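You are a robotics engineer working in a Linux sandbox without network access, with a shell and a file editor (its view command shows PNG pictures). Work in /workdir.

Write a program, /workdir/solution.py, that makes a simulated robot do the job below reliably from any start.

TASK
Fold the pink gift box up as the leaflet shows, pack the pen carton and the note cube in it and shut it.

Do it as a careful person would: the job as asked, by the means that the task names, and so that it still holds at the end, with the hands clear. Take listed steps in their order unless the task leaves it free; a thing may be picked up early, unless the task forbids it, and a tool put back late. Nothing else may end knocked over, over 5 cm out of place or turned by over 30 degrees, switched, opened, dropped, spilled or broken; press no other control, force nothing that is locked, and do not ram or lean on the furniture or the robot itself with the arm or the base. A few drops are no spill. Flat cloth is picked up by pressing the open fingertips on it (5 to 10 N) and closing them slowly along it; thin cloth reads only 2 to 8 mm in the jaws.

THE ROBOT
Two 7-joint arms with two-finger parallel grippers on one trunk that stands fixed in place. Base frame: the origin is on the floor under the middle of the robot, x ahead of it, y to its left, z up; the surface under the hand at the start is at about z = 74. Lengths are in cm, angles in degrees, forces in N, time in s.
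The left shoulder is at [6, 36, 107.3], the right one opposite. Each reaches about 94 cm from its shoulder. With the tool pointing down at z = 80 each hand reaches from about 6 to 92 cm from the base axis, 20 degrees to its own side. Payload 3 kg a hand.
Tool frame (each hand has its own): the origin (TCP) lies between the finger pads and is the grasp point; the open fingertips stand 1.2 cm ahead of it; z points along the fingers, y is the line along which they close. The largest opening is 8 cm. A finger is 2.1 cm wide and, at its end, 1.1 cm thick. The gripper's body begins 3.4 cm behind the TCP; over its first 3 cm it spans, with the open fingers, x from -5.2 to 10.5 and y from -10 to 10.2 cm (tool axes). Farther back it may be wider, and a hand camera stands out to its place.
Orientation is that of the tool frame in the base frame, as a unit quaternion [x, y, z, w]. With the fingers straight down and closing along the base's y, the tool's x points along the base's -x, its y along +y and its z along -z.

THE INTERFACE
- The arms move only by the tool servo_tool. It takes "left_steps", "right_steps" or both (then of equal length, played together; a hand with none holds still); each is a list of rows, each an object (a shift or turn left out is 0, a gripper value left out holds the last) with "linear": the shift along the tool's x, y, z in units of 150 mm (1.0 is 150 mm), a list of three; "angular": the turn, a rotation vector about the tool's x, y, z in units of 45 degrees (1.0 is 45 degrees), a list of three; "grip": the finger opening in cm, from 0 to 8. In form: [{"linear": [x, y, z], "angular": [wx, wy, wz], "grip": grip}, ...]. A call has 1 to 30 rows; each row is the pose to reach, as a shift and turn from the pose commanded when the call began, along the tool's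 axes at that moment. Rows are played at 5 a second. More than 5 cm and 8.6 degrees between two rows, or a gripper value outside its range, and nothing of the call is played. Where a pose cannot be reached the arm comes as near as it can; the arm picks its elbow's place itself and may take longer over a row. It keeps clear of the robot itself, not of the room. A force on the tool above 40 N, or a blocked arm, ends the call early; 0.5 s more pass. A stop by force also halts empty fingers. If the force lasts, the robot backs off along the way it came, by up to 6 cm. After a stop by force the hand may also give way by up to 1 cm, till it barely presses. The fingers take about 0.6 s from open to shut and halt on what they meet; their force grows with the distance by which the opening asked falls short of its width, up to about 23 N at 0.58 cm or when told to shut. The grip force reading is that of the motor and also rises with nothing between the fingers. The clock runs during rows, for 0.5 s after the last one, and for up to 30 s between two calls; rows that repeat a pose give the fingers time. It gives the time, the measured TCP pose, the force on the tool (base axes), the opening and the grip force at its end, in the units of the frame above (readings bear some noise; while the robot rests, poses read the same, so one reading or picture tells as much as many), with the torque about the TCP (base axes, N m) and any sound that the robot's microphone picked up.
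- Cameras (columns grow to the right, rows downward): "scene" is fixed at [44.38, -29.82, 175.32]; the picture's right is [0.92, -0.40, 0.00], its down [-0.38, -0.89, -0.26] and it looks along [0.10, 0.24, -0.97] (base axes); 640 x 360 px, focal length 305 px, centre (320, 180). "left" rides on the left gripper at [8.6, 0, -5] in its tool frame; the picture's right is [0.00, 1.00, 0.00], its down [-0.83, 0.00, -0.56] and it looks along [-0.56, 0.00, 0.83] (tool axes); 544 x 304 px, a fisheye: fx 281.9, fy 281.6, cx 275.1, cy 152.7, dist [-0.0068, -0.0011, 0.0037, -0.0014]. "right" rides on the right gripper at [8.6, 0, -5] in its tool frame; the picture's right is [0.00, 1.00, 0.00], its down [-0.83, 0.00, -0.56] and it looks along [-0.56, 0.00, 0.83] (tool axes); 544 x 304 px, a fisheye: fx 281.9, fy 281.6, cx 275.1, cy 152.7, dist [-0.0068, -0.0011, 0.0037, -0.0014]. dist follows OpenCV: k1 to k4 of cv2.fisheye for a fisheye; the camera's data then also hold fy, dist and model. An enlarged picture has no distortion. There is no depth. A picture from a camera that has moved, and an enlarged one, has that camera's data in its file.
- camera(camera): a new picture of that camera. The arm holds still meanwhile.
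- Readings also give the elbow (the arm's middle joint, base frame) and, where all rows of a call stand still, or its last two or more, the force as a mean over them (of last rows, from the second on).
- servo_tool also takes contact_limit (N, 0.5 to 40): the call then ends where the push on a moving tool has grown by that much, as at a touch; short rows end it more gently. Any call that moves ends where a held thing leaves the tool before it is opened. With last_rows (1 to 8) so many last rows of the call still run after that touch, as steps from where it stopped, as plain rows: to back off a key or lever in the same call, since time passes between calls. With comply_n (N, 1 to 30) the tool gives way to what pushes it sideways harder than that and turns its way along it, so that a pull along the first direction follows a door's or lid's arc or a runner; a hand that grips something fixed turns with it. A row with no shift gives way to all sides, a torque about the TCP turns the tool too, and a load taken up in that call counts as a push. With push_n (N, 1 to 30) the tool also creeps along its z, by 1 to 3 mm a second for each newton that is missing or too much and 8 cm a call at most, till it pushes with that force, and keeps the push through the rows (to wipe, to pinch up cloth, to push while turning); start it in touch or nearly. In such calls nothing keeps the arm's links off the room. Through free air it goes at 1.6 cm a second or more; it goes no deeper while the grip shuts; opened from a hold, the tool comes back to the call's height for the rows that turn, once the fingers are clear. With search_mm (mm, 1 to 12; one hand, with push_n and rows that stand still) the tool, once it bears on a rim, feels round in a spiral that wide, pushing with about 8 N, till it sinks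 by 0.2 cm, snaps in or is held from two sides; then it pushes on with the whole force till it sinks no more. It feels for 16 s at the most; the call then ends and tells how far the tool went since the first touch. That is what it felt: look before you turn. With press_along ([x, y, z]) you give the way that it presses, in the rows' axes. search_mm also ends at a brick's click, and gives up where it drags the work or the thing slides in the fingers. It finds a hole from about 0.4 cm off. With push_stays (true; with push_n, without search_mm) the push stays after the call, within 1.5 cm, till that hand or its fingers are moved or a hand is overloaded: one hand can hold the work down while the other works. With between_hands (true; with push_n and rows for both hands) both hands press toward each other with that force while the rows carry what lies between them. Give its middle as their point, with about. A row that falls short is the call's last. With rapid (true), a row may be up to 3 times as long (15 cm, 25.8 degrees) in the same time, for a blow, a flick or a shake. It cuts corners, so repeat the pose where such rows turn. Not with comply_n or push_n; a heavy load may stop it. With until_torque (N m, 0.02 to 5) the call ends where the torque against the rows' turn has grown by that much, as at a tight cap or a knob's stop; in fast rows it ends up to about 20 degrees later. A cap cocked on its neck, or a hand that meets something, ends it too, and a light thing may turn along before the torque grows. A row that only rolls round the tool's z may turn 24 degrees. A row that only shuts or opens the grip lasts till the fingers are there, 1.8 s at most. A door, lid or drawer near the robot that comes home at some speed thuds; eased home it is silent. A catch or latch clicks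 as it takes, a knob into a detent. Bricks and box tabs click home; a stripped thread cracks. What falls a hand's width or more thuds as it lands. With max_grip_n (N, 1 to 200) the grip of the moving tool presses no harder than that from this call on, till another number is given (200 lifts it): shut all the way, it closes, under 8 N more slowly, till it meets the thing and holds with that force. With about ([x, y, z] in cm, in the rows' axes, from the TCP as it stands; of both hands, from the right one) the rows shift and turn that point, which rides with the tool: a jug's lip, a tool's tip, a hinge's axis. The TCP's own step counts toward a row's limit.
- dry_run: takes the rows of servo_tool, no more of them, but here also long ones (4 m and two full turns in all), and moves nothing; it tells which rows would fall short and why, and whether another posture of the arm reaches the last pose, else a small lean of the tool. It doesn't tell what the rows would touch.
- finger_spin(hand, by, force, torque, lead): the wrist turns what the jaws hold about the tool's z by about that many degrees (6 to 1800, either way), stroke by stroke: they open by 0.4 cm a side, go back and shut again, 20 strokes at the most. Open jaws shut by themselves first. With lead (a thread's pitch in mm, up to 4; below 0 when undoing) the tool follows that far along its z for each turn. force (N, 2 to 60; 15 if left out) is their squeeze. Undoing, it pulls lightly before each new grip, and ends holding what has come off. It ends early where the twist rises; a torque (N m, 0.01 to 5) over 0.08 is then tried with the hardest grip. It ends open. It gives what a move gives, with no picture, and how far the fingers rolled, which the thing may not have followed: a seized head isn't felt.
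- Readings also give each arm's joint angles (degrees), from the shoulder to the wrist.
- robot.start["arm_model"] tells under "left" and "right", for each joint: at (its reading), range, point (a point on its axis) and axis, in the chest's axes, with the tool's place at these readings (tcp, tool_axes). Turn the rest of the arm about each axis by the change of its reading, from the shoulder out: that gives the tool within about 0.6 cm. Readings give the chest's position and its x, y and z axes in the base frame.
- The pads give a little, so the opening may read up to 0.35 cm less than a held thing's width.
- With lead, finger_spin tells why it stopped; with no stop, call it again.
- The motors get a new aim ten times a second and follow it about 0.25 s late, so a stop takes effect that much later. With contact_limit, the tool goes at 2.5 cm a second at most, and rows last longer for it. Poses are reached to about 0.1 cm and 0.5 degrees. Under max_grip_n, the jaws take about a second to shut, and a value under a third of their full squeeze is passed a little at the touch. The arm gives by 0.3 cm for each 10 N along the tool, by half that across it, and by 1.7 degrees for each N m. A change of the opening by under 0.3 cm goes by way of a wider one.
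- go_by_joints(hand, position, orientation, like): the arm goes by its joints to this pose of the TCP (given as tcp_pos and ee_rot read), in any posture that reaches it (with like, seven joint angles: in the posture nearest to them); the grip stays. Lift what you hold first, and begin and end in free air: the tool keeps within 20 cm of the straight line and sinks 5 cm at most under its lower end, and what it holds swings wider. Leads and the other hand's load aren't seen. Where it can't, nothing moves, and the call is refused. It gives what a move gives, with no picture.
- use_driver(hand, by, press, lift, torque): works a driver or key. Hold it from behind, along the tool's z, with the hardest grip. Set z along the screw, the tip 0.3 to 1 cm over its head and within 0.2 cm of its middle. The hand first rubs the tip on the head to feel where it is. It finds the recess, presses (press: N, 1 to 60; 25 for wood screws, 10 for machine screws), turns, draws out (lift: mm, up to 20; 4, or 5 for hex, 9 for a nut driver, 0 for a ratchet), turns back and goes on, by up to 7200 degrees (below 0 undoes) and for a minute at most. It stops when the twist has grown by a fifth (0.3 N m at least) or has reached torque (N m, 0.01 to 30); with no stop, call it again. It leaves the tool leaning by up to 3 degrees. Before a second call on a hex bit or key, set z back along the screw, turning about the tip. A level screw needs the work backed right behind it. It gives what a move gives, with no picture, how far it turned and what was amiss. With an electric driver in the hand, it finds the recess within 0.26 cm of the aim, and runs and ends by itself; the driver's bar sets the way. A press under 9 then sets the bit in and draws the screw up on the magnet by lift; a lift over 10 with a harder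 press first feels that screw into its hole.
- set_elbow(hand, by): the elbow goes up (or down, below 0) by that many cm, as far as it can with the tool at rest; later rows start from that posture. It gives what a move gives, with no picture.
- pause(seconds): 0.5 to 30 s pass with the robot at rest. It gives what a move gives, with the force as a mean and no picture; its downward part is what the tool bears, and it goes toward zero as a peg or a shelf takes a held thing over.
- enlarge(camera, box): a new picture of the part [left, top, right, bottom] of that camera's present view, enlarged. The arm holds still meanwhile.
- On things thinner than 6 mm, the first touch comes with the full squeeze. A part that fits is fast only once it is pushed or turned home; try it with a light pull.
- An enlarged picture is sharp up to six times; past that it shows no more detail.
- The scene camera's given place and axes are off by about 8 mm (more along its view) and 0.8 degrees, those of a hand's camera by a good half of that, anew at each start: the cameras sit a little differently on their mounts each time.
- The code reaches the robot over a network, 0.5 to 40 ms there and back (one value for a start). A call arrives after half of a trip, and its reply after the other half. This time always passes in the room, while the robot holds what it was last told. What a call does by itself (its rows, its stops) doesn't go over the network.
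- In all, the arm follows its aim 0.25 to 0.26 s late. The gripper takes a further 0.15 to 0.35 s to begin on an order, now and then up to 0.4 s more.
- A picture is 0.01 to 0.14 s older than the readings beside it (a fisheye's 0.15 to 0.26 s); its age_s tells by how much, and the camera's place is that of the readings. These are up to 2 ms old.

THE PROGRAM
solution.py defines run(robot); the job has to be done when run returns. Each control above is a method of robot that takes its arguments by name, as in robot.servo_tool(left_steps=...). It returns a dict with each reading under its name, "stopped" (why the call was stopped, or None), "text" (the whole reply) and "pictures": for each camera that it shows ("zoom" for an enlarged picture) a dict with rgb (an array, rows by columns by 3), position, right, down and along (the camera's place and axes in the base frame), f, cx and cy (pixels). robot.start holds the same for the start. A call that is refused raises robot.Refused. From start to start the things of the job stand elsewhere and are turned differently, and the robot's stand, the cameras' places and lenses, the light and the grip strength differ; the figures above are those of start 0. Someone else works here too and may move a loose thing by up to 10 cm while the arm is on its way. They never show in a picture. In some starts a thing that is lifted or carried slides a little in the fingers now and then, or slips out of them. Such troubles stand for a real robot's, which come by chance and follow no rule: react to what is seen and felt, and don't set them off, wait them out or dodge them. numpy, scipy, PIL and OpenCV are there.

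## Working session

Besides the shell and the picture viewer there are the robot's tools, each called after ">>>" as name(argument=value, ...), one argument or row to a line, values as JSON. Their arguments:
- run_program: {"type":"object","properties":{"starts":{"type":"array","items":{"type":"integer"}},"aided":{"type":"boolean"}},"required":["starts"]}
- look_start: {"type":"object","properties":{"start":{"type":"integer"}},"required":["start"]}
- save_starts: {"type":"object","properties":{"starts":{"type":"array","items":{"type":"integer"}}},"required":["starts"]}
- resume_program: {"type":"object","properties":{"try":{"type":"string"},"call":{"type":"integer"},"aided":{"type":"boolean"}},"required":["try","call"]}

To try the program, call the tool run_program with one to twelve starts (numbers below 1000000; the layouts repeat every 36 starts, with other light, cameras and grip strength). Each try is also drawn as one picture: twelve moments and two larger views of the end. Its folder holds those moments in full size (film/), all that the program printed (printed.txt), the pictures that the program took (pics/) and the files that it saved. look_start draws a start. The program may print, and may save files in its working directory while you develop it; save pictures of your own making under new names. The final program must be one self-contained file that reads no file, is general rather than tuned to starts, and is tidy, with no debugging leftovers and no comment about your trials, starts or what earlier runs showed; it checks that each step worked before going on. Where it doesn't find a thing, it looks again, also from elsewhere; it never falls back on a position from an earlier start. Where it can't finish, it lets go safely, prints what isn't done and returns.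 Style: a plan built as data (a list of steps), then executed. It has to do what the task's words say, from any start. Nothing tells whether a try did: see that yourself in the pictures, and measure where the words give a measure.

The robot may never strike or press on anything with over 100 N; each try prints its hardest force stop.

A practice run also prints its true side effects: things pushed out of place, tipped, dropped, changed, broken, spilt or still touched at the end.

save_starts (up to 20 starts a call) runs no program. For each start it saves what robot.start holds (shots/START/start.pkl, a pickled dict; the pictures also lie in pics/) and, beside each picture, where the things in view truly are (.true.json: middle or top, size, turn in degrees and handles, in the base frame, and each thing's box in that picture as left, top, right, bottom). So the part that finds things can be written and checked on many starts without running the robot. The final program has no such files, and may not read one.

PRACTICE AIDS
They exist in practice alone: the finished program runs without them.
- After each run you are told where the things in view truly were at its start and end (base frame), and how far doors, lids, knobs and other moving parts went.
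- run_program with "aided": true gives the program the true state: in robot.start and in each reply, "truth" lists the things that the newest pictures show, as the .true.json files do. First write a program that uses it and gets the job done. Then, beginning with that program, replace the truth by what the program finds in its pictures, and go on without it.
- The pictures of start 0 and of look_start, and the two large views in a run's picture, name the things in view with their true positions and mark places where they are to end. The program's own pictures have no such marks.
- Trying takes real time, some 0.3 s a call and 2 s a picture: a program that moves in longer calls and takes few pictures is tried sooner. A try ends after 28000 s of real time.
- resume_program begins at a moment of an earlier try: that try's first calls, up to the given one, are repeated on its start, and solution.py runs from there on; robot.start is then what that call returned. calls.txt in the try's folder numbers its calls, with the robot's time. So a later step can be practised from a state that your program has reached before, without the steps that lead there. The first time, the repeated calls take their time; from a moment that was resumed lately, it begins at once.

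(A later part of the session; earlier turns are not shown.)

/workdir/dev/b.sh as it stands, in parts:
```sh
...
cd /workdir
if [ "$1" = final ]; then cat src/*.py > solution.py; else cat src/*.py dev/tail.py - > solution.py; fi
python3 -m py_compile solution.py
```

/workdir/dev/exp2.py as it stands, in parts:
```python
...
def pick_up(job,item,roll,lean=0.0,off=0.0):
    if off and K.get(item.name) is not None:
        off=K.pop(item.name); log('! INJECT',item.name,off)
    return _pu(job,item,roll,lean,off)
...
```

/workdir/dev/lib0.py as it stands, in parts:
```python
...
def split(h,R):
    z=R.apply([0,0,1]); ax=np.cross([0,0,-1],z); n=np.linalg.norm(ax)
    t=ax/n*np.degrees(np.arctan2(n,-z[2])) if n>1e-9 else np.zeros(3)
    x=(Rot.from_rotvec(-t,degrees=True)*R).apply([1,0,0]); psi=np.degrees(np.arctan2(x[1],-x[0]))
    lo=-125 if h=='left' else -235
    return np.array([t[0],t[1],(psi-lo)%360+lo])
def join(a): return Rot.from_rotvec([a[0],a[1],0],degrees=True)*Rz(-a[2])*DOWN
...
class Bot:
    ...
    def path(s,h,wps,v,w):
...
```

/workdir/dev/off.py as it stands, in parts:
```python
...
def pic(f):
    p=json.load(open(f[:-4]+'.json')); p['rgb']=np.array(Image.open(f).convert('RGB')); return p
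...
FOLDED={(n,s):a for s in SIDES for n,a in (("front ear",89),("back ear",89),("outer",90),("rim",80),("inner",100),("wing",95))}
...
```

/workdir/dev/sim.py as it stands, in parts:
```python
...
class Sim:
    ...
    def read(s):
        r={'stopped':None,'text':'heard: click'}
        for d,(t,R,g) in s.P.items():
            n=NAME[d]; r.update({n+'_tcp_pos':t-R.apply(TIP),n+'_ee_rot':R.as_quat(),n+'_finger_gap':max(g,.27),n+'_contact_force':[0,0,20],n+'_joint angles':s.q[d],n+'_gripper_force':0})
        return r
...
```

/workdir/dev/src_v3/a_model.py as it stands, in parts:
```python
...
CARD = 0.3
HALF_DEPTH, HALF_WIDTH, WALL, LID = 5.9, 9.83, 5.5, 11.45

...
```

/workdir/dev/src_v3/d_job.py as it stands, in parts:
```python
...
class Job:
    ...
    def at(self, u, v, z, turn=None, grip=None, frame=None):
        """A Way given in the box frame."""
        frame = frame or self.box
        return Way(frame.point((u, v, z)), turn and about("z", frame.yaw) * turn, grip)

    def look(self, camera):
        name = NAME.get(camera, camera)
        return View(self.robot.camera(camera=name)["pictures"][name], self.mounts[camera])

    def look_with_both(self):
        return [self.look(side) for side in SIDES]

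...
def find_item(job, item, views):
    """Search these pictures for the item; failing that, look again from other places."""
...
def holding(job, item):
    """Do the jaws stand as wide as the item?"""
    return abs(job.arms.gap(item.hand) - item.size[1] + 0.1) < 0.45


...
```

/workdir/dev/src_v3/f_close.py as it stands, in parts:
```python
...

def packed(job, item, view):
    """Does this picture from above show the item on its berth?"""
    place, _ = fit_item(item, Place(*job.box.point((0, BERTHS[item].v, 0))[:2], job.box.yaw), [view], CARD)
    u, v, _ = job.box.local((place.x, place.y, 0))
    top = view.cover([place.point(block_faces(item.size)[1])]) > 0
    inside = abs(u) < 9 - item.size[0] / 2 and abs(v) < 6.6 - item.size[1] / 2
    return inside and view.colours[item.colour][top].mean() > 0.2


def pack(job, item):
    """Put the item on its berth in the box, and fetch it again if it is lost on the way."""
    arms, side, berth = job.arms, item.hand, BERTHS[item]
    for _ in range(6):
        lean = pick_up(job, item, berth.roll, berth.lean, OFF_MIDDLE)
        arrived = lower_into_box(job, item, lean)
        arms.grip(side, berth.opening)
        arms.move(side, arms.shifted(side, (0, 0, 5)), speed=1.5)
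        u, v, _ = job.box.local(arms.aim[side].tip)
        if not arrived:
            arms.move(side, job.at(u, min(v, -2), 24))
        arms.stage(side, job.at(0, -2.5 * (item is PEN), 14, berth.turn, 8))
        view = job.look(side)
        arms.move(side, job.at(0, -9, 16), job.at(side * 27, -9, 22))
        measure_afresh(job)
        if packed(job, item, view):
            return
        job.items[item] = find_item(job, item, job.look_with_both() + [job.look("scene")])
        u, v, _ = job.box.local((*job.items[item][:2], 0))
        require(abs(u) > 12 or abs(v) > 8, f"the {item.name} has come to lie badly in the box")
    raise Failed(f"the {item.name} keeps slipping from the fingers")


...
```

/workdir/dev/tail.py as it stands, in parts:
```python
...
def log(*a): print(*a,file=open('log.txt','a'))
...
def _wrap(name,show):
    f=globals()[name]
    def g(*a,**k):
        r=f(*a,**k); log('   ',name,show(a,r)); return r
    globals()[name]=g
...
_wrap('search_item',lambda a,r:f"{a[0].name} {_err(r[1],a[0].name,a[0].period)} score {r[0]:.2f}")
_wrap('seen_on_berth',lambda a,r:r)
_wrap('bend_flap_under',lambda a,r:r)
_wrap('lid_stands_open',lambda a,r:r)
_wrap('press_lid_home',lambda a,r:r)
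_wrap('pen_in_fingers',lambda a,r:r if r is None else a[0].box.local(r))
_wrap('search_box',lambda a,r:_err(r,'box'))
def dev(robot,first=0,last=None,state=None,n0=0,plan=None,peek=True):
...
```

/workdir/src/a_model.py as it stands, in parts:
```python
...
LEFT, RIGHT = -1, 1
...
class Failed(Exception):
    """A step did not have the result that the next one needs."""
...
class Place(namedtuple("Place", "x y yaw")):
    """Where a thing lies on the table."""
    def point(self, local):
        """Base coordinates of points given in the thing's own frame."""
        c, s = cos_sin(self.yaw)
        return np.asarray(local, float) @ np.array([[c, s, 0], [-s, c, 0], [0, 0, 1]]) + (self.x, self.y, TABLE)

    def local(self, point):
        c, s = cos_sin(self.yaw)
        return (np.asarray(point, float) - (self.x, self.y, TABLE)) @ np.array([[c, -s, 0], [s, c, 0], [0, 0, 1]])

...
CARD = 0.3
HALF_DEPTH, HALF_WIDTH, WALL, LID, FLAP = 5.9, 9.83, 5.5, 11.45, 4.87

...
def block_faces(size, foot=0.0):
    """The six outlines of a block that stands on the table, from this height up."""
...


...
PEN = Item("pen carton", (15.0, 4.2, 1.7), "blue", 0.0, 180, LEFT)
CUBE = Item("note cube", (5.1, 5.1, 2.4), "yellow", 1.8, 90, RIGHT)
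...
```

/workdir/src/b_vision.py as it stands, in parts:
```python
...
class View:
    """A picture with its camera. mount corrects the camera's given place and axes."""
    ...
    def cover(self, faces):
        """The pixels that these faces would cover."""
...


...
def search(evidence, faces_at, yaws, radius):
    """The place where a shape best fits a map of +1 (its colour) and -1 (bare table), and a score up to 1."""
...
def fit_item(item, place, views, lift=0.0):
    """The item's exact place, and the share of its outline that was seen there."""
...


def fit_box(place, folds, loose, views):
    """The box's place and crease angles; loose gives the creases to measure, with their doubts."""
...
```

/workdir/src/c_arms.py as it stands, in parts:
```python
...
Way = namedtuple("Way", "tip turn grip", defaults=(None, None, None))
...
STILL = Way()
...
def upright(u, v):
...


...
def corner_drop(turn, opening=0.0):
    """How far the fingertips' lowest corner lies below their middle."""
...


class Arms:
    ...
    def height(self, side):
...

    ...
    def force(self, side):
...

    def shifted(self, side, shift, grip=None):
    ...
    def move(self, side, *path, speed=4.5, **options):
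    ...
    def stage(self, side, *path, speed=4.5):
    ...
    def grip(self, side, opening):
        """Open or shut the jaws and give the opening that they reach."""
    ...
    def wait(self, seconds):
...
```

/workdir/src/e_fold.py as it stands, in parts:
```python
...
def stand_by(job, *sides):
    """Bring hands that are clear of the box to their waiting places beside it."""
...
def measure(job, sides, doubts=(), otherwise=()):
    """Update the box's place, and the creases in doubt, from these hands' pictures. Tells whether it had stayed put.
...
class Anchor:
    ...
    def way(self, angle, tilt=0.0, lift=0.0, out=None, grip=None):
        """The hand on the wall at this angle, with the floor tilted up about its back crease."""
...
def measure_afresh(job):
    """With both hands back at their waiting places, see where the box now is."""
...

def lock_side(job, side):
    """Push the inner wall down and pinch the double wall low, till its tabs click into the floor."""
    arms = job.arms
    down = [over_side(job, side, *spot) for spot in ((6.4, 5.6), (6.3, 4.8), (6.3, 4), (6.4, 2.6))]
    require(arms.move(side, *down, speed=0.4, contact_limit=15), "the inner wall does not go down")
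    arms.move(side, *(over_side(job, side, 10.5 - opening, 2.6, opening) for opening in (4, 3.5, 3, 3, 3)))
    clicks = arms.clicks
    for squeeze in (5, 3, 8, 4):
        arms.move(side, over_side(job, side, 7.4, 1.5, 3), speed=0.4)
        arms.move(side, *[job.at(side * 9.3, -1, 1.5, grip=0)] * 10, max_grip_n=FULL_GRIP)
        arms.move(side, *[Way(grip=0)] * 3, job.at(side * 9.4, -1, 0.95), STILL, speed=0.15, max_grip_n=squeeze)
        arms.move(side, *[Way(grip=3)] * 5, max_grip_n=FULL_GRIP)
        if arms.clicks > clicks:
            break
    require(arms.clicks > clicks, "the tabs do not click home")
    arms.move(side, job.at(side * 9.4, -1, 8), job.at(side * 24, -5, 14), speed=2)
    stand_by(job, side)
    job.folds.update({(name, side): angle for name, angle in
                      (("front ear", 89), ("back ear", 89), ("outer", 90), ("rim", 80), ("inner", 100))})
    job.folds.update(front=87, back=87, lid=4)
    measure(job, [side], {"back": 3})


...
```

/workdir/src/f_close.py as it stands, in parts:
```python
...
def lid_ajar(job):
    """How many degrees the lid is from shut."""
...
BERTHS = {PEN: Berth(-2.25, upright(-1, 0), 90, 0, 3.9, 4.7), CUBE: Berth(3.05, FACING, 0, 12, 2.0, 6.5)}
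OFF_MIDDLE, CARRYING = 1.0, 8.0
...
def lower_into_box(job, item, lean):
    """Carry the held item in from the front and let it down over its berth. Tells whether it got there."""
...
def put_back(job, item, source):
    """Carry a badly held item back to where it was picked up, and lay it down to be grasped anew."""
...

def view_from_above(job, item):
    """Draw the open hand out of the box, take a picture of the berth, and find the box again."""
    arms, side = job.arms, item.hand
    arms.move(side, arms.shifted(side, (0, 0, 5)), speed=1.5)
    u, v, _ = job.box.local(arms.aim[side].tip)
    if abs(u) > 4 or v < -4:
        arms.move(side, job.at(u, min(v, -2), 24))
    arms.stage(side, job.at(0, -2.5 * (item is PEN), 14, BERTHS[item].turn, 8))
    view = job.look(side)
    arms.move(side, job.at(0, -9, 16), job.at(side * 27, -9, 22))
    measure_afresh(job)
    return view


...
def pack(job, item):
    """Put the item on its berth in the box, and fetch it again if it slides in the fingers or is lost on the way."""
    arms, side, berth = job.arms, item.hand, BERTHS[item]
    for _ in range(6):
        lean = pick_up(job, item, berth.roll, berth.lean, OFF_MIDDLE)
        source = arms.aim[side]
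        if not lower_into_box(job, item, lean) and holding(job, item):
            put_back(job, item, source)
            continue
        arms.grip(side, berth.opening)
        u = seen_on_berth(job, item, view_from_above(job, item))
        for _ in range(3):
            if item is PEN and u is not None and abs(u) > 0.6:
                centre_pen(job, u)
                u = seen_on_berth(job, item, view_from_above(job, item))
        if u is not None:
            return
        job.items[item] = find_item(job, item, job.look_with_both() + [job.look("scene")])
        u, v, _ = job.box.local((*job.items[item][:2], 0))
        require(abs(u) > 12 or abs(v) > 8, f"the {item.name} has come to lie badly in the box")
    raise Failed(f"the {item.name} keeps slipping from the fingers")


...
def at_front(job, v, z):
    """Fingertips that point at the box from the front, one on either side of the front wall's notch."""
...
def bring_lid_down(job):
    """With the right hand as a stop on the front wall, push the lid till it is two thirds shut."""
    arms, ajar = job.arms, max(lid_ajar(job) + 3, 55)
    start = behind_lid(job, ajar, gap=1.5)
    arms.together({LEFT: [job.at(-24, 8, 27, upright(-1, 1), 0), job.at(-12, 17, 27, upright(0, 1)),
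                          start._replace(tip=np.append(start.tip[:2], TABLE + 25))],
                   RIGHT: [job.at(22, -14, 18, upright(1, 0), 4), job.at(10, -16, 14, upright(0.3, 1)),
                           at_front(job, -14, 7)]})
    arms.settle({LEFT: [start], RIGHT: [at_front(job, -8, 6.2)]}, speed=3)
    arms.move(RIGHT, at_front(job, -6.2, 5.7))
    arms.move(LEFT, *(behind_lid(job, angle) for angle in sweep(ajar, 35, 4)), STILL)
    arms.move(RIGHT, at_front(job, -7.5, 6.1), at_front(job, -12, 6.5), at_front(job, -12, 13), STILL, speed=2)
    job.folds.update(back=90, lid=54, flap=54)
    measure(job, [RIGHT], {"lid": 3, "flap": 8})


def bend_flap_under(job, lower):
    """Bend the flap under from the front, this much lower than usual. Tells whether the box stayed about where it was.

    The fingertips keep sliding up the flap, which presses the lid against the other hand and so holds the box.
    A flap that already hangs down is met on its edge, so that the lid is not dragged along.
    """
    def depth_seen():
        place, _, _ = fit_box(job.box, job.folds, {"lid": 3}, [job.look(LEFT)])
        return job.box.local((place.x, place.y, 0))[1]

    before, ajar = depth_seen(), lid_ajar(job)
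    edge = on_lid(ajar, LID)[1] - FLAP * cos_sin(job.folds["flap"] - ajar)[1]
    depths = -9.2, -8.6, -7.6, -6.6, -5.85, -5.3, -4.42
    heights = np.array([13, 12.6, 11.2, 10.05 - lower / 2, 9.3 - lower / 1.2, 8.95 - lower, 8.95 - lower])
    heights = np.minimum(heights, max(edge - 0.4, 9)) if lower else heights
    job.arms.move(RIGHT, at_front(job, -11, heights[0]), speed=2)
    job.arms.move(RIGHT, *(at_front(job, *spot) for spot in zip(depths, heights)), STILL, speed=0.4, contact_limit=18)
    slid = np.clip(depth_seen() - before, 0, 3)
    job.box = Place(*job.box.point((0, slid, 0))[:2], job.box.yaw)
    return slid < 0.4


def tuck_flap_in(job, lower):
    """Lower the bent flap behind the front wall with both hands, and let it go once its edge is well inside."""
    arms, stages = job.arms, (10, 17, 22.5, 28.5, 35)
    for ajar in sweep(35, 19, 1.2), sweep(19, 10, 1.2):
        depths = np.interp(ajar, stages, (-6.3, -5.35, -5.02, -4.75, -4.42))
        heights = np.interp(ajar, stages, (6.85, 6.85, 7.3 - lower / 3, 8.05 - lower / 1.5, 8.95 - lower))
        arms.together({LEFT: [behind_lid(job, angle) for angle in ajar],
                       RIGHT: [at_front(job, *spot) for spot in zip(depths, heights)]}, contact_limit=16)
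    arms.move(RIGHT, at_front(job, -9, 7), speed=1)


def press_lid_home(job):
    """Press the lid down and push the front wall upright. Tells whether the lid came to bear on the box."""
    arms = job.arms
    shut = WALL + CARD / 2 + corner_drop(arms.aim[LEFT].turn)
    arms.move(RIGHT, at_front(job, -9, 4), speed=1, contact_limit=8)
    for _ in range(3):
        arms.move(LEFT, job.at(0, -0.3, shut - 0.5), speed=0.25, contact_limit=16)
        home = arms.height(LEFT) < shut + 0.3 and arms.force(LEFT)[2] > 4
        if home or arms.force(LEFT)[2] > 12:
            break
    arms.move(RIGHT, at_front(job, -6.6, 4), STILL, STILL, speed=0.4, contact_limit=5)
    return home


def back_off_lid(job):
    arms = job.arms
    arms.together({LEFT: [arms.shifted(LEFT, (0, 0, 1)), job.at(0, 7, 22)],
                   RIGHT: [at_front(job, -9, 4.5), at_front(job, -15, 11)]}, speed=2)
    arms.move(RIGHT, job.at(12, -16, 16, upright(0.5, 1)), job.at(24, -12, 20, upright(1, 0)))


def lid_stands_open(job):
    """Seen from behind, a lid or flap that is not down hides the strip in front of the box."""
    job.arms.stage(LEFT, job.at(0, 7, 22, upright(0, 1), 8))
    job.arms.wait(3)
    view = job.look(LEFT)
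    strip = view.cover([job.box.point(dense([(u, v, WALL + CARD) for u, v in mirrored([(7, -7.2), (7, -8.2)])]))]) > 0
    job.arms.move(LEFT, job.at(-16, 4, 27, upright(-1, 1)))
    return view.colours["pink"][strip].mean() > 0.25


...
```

View /tmp/a.png

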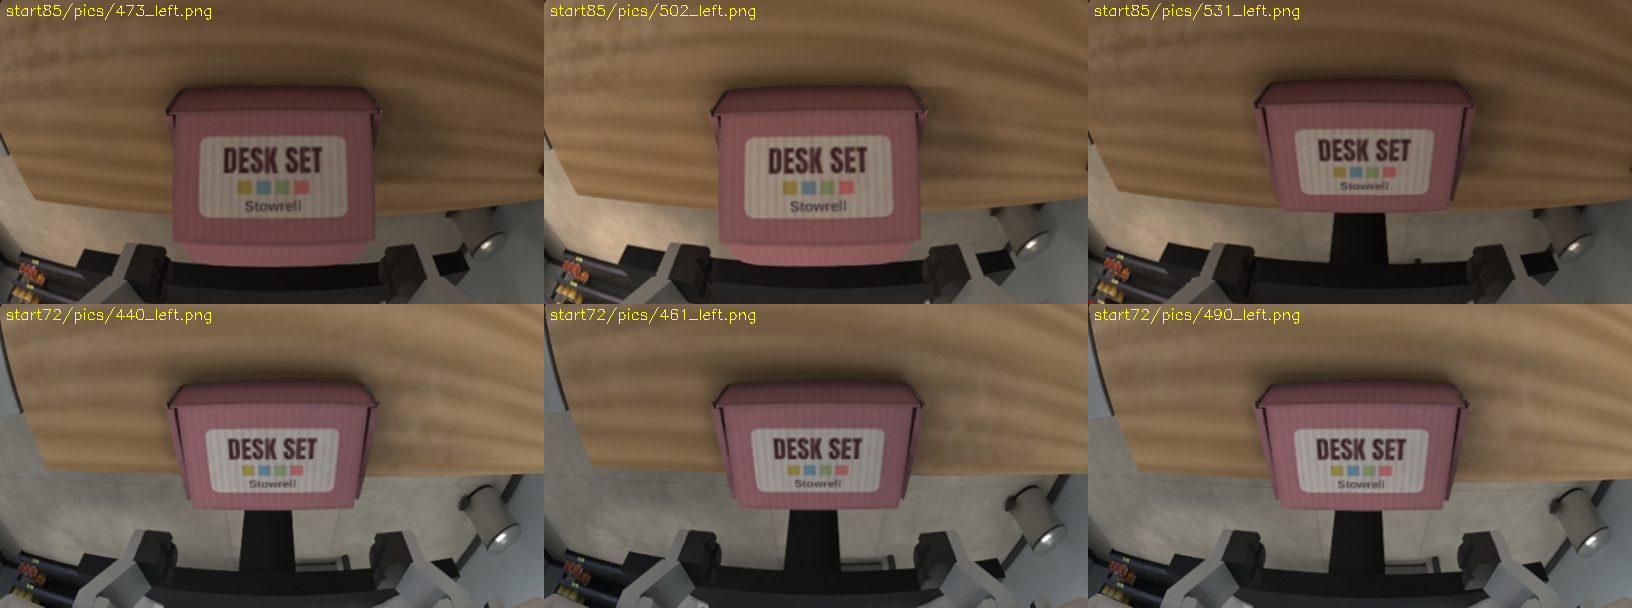

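```bash
cd /workdir; cat > /tmp/t2.py <<'P'
import sys,glob,os,re
sys.path.insert(0,'/workdir/dev')
from off import *
for d in sys.argv[1:]:
    T=open(d+'/log.txt').read(); L=T.split('\n')
    m=re.search(r'calibrate .*share \S+ \[([^\]]*)\] \[',T); mount=np.array(m[1].split(),float)
    truth=[]; l=None
    for x in L:
        q=re.findall(r' l=(-?\d+)',x)
        if q: l=q[-1]
        if 'lid_stands_open' in x: truth.append(l)
    out=[]
    for f in sorted(glob.glob(d+'/pics/*left.png')):
        if int(os.path.basename(f)[:3])<340: continue
        p=pic(f)
        if 27.7<p['position'][2]-74<28.9 and p['position'][0]>60 and abs(p['right'][1])>.98 and p['along'][0]<-.4:
            v=View(p,mount); place=Place(p['position'][0]-15.6,p['position'][1],-90)
            F={**FOLDED,'front':88,'back':90}
            fits=[fit_box(place,{**F,**h},{'lid':8},[v]) for h in ({'lid':88,'flap':90},{'lid':72,'flap':98},{'lid':50,'flap':55},{'lid':25,'flap':55})]
            out.append(' '.join(f"{r[1]['lid']:.0f}:{r[2]:.2f}" for r in fits))
    print(d[5:],truth,out)
P
timeout 550 python3 /tmp/t2.py runs/100_start{72,73,75,85} runs/099_start{76,78,83} runs/098_start11* runs/096*
```

```text
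100_start72 ['80', '80', '80'] ['80:0.89 80:0.90 71:0.69 68:0.64', '80:0.90 80:0.88 72:0.69 65:0.64', '81:0.90 81:0.87 73:0.68 70:0.65']
100_start73 ['49', '49', '49'] ['88:0.49 51:0.80 51:0.93 51:0.94', '88:0.47 51:0.73 51:0.92 51:0.90', '88:0.53 52:0.80 52:0.94 52:0.95']
100_start75 ['52', '53', '54'] ['88:0.52 55:0.81 53:0.79 53:0.82', '88:0.53 55:0.80 52:0.77 52:0.71']
100_start85 ['45', '45', '80'] ['88:0.33 47:0.66 46:0.74 46:0.75', '88:0.45 47:0.76 45:0.79 45:0.79', '80:0.82 80:0.84 72:0.61 65:0.59']
099_start76 ['91'] ['89:0.87 89:0.88 68:0.67 59:0.62']
099_start78 ['82'] ['80:0.91 80:0.92 70:0.68 70:0.68']
099_start83 ['93'] []
098_start112 ['91'] ['89:0.80 89:0.79 68:0.60 57:0.58']
098_start113 ['91'] ['89:0.88 89:0.90 68:0.66 57:0.62']
098_start119 ['91'] ['90:0.90 90:0.90 70:0.66 65:0.65']
096_start23 ['91'] ['89:0.85 89:0.85 68:0.62 48:0.54']
096_start31 ['91'] ['89:0.86 72:0.72 71:0.66 56:0.56']
096_start50 ['91'] ['90:0.81 90:0.81 69:0.63 63:0.62']
096_start55 ['91'] ['89:0.82 89:0.83 68:0.54 59:0.50']
096_start57 ['91'] ['89:0.90 89:0.90 68:0.64 61:0.62']
096_start63 ['92'] []
```

```bash
cd /workdir; python3 - <<'P'
def sub(f,a,b):
    s=open(f).read(); assert s.count(a)==1,(f,a,s.count(a)); open(f,'w').write(s.replace(a,b))
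f='src/f_close.py'
s=open(f).read()
s=s[:s.index('def view_from_above')]+'''def packed(job, item, view):
    """Does this picture from above show the item lying on its berth?"""
    place, share = fit_item(item, Place(*job.box.point((0, BERTHS[item].v, 0))[:2], job.box.yaw), [view], CARD)
    u, v, _ = job.box.local((place.x, place.y, 0))
    top = view.cover([place.point(block_faces(item.size)[1])]) > 0
    inside = abs(u) < 9 - item.size[0] / 2 and abs(v) < 6.6 - item.size[1] / 2
    return inside and view.colours[item.colour][top].mean() > 0.2 and (item is CUBE or share > 0.55)


def pack(job, item):
    """Put the item on its berth in the box, and fetch it again if it slides in the fingers or is lost on the way."""
    arms, side, berth = job.arms, item.hand, BERTHS[item]
    for _ in range(8):
        lean = pick_up(job, item, berth.roll, berth.lean, OFF_MIDDLE)
        source = arms.aim[side]
        arrived = lower_into_box(job, item, lean)
        if not arrived and holding(job, item):
            put_back(job, item, source)
            continue
        arms.grip(side, berth.opening)
        arms.move(side, arms.shifted(side, (0, 0, 5)), speed=1.5)
        u, v, _ = job.box.local(arms.aim[side].tip)
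        if not arrived:
            arms.move(side, job.at(u, min(v, -2), 24))
        arms.stage(side, job.at(0, -2.5 * (item is PEN), 14, berth.turn, 8))
        view = job.look(side)
        arms.move(side, job.at(0, -9, 16), job.at(side * 27, -9, 22))
        measure_afresh(job)
        if packed(job, item, view):
            return
'''+s[s.index('        job.items[item] = find_item(job, item, job.look_with_both()'):s.index('    arms.move(RIGHT, at_front(job, -7.5, 6.1)')]+'''

def bend_flap_under(job, lower):
    """Bend the flap under from the front, this much lower than usual. Tells whether the box stayed about where it was.

    The fingertips keep sliding up the flap, which presses the lid against the other hand and so holds the box.
    """
    def depth_seen():
        place, _, _ = fit_box(job.box, job.folds, {"lid": 3}, [job.look(LEFT)])
        return job.box.local((place.x, place.y, 0))[1]

    job.arms.move(RIGHT, at_front(job, -7.5, 6.1), at_front(job, -12, 6.5), at_front(job, -12, 13), STILL, speed=2)
    job.folds.update(back=90, lid=54, flap=50)
    measure(job, [RIGHT], {"lid": 3, "flap": 5})
    before = depth_seen()
    bending = ((-8.6, 12.6), (-7.6, 11.2), (-6.6, 10.05), (-5.85, 9.3), (-5.3, 8.95 - lower), (-4.42, 8.95 - lower))
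    job.arms.move(RIGHT, *(at_front(job, *spot) for spot in bending), STILL, speed=0.4, contact_limit=18)
    slid = np.clip(depth_seen() - before, 0, 3)
    job.box = Place(*job.box.point((0, slid, 0))[:2], job.box.yaw)
    return slid < 0.7


'''+s[s.index('def tuck_flap_in'):s.index('def press_lid_home')]+'''def press_lid_home(job):
    """Press the lid down till it bears on the box, and push the front wall upright."""
    arms = job.arms
    shut = WALL + CARD / 2 + corner_drop(arms.aim[LEFT].turn)
    arms.move(RIGHT, at_front(job, -9, 4), speed=1, contact_limit=8)
    for _ in range(3):
        arms.move(LEFT, job.at(0, -0.3, shut - 0.5), speed=0.25, contact_limit=16)
        if arms.force(LEFT)[2] > (4 if arms.height(LEFT) < shut + 0.3 else 12):
            break
    arms.move(RIGHT, at_front(job, -6.6, 4), STILL, STILL, speed=0.4, contact_limit=5)


'''+s[s.index('def back_off_lid'):s.index('def lid_stands_open')]+'''def measure_lid(job):
    """Give the lid time to spring back, and see from behind how far it then stands open."""
    job.arms.stage(LEFT, job.at(0, 7, 22, upright(0, 1), 8))
    job.arms.wait(3)
    job.folds.update(back=90, lid=88, flap=90)
    measure(job, [LEFT], {"lid": 8}, [{"lid": 72, "flap": 98}, {"lid": 50, "flap": 55}, {"lid": 25, "flap": 55}])
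    job.arms.move(LEFT, job.at(-16, 4, 27, upright(-1, 1)))


def shut_lid(job):
    """Tuck the flap in and press the lid home; if it springs open, try again with the fingertips lower."""
    for lower in (0, 0.3, 0.3, 0.5):
        tucked = lid_ajar(job) < 24
        bring_lid_down(job)
        if not tucked and bend_flap_under(job, lower):
            tuck_flap_in(job, lower)
            tucked = True
        if tucked:
            press_lid_home(job)
        back_off_lid(job)
        measure_lid(job)
        stand_by(job, LEFT, RIGHT)
        if lid_ajar(job) < 4.5:
            return
    raise Failed("the lid does not stay shut")
'''
open(f,'w').write(s)
sub('src/a_model.py','LID, FLAP = 5.9, 9.83, 5.5, 11.45, 4.87','LID = 5.9, 9.83, 5.5, 11.45')
sub('src/e_fold.py','''    for squeeze in (5, 3, 8, 4):
''','''    for opening, squeeze in LOCKING_GRIPS:
''')
sub('src/e_fold.py','''*[Way(grip=0)] * 3, job.at(side * 9.4, -1, 0.95)''','''*[Way(grip=opening)] * (8 if opening else 3), job.at(side * 9.4, -1, 0.95)''')
sub('src/e_fold.py','''def lock_side(job, side):''','''LOCKING_GRIPS = ((0, 5), (0, 3), (0, 8), (0, 4))


def lock_side(job, side):''')
sub('dev/tail.py',"_wrap('seen_on_berth',lambda a,r:r)","_wrap('packed',lambda a,r:r)")
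sub('dev/tail.py',"_wrap('lid_stands_open',lambda a,r:r)\n_wrap('press_lid_home',lambda a,r:r)\n","_wrap('measure_lid',lambda a,r:round(a[0].folds['lid']))\n")
P
cat > dev/exp3.py <<'P'
LOCKING_GRIPS=((1.35,200),(1.25,200),(1.15,200),(1.05,200),(0.95,200),(0,3),(0,5))
def run(robot): dev(robot,peek=False)
P
dev/b.sh < dev/exp3.py; sed -n '/^def bring_lid_down/,/^def bend/p' src/f_close.py
```

```text
def bring_lid_down(job):
    """With the right hand as a stop on the front wall, push the lid till it is two thirds shut."""
    arms, ajar = job.arms, max(lid_ajar(job) + 3, 55)
    start = behind_lid(job, ajar, gap=1.5)
    arms.together({LEFT: [job.at(-24, 8, 27, upright(-1, 1), 0), job.at(-12, 17, 27, upright(0, 1)),
                          start._replace(tip=np.append(start.tip[:2], TABLE + 25))],
                   RIGHT: [job.at(22, -14, 18, upright(1, 0), 4), job.at(10, -16, 14, upright(0.3, 1)),
                           at_front(job, -14, 7)]})
    arms.settle({LEFT: [start], RIGHT: [at_front(job, -8, 6.2)]}, speed=3)
    arms.move(RIGHT, at_front(job, -6.2, 5.7))
    arms.move(LEFT, *(behind_lid(job, angle) for angle in sweep(ajar, 35, 4)), STILL)


def bend_flap_under(job, lower):
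```

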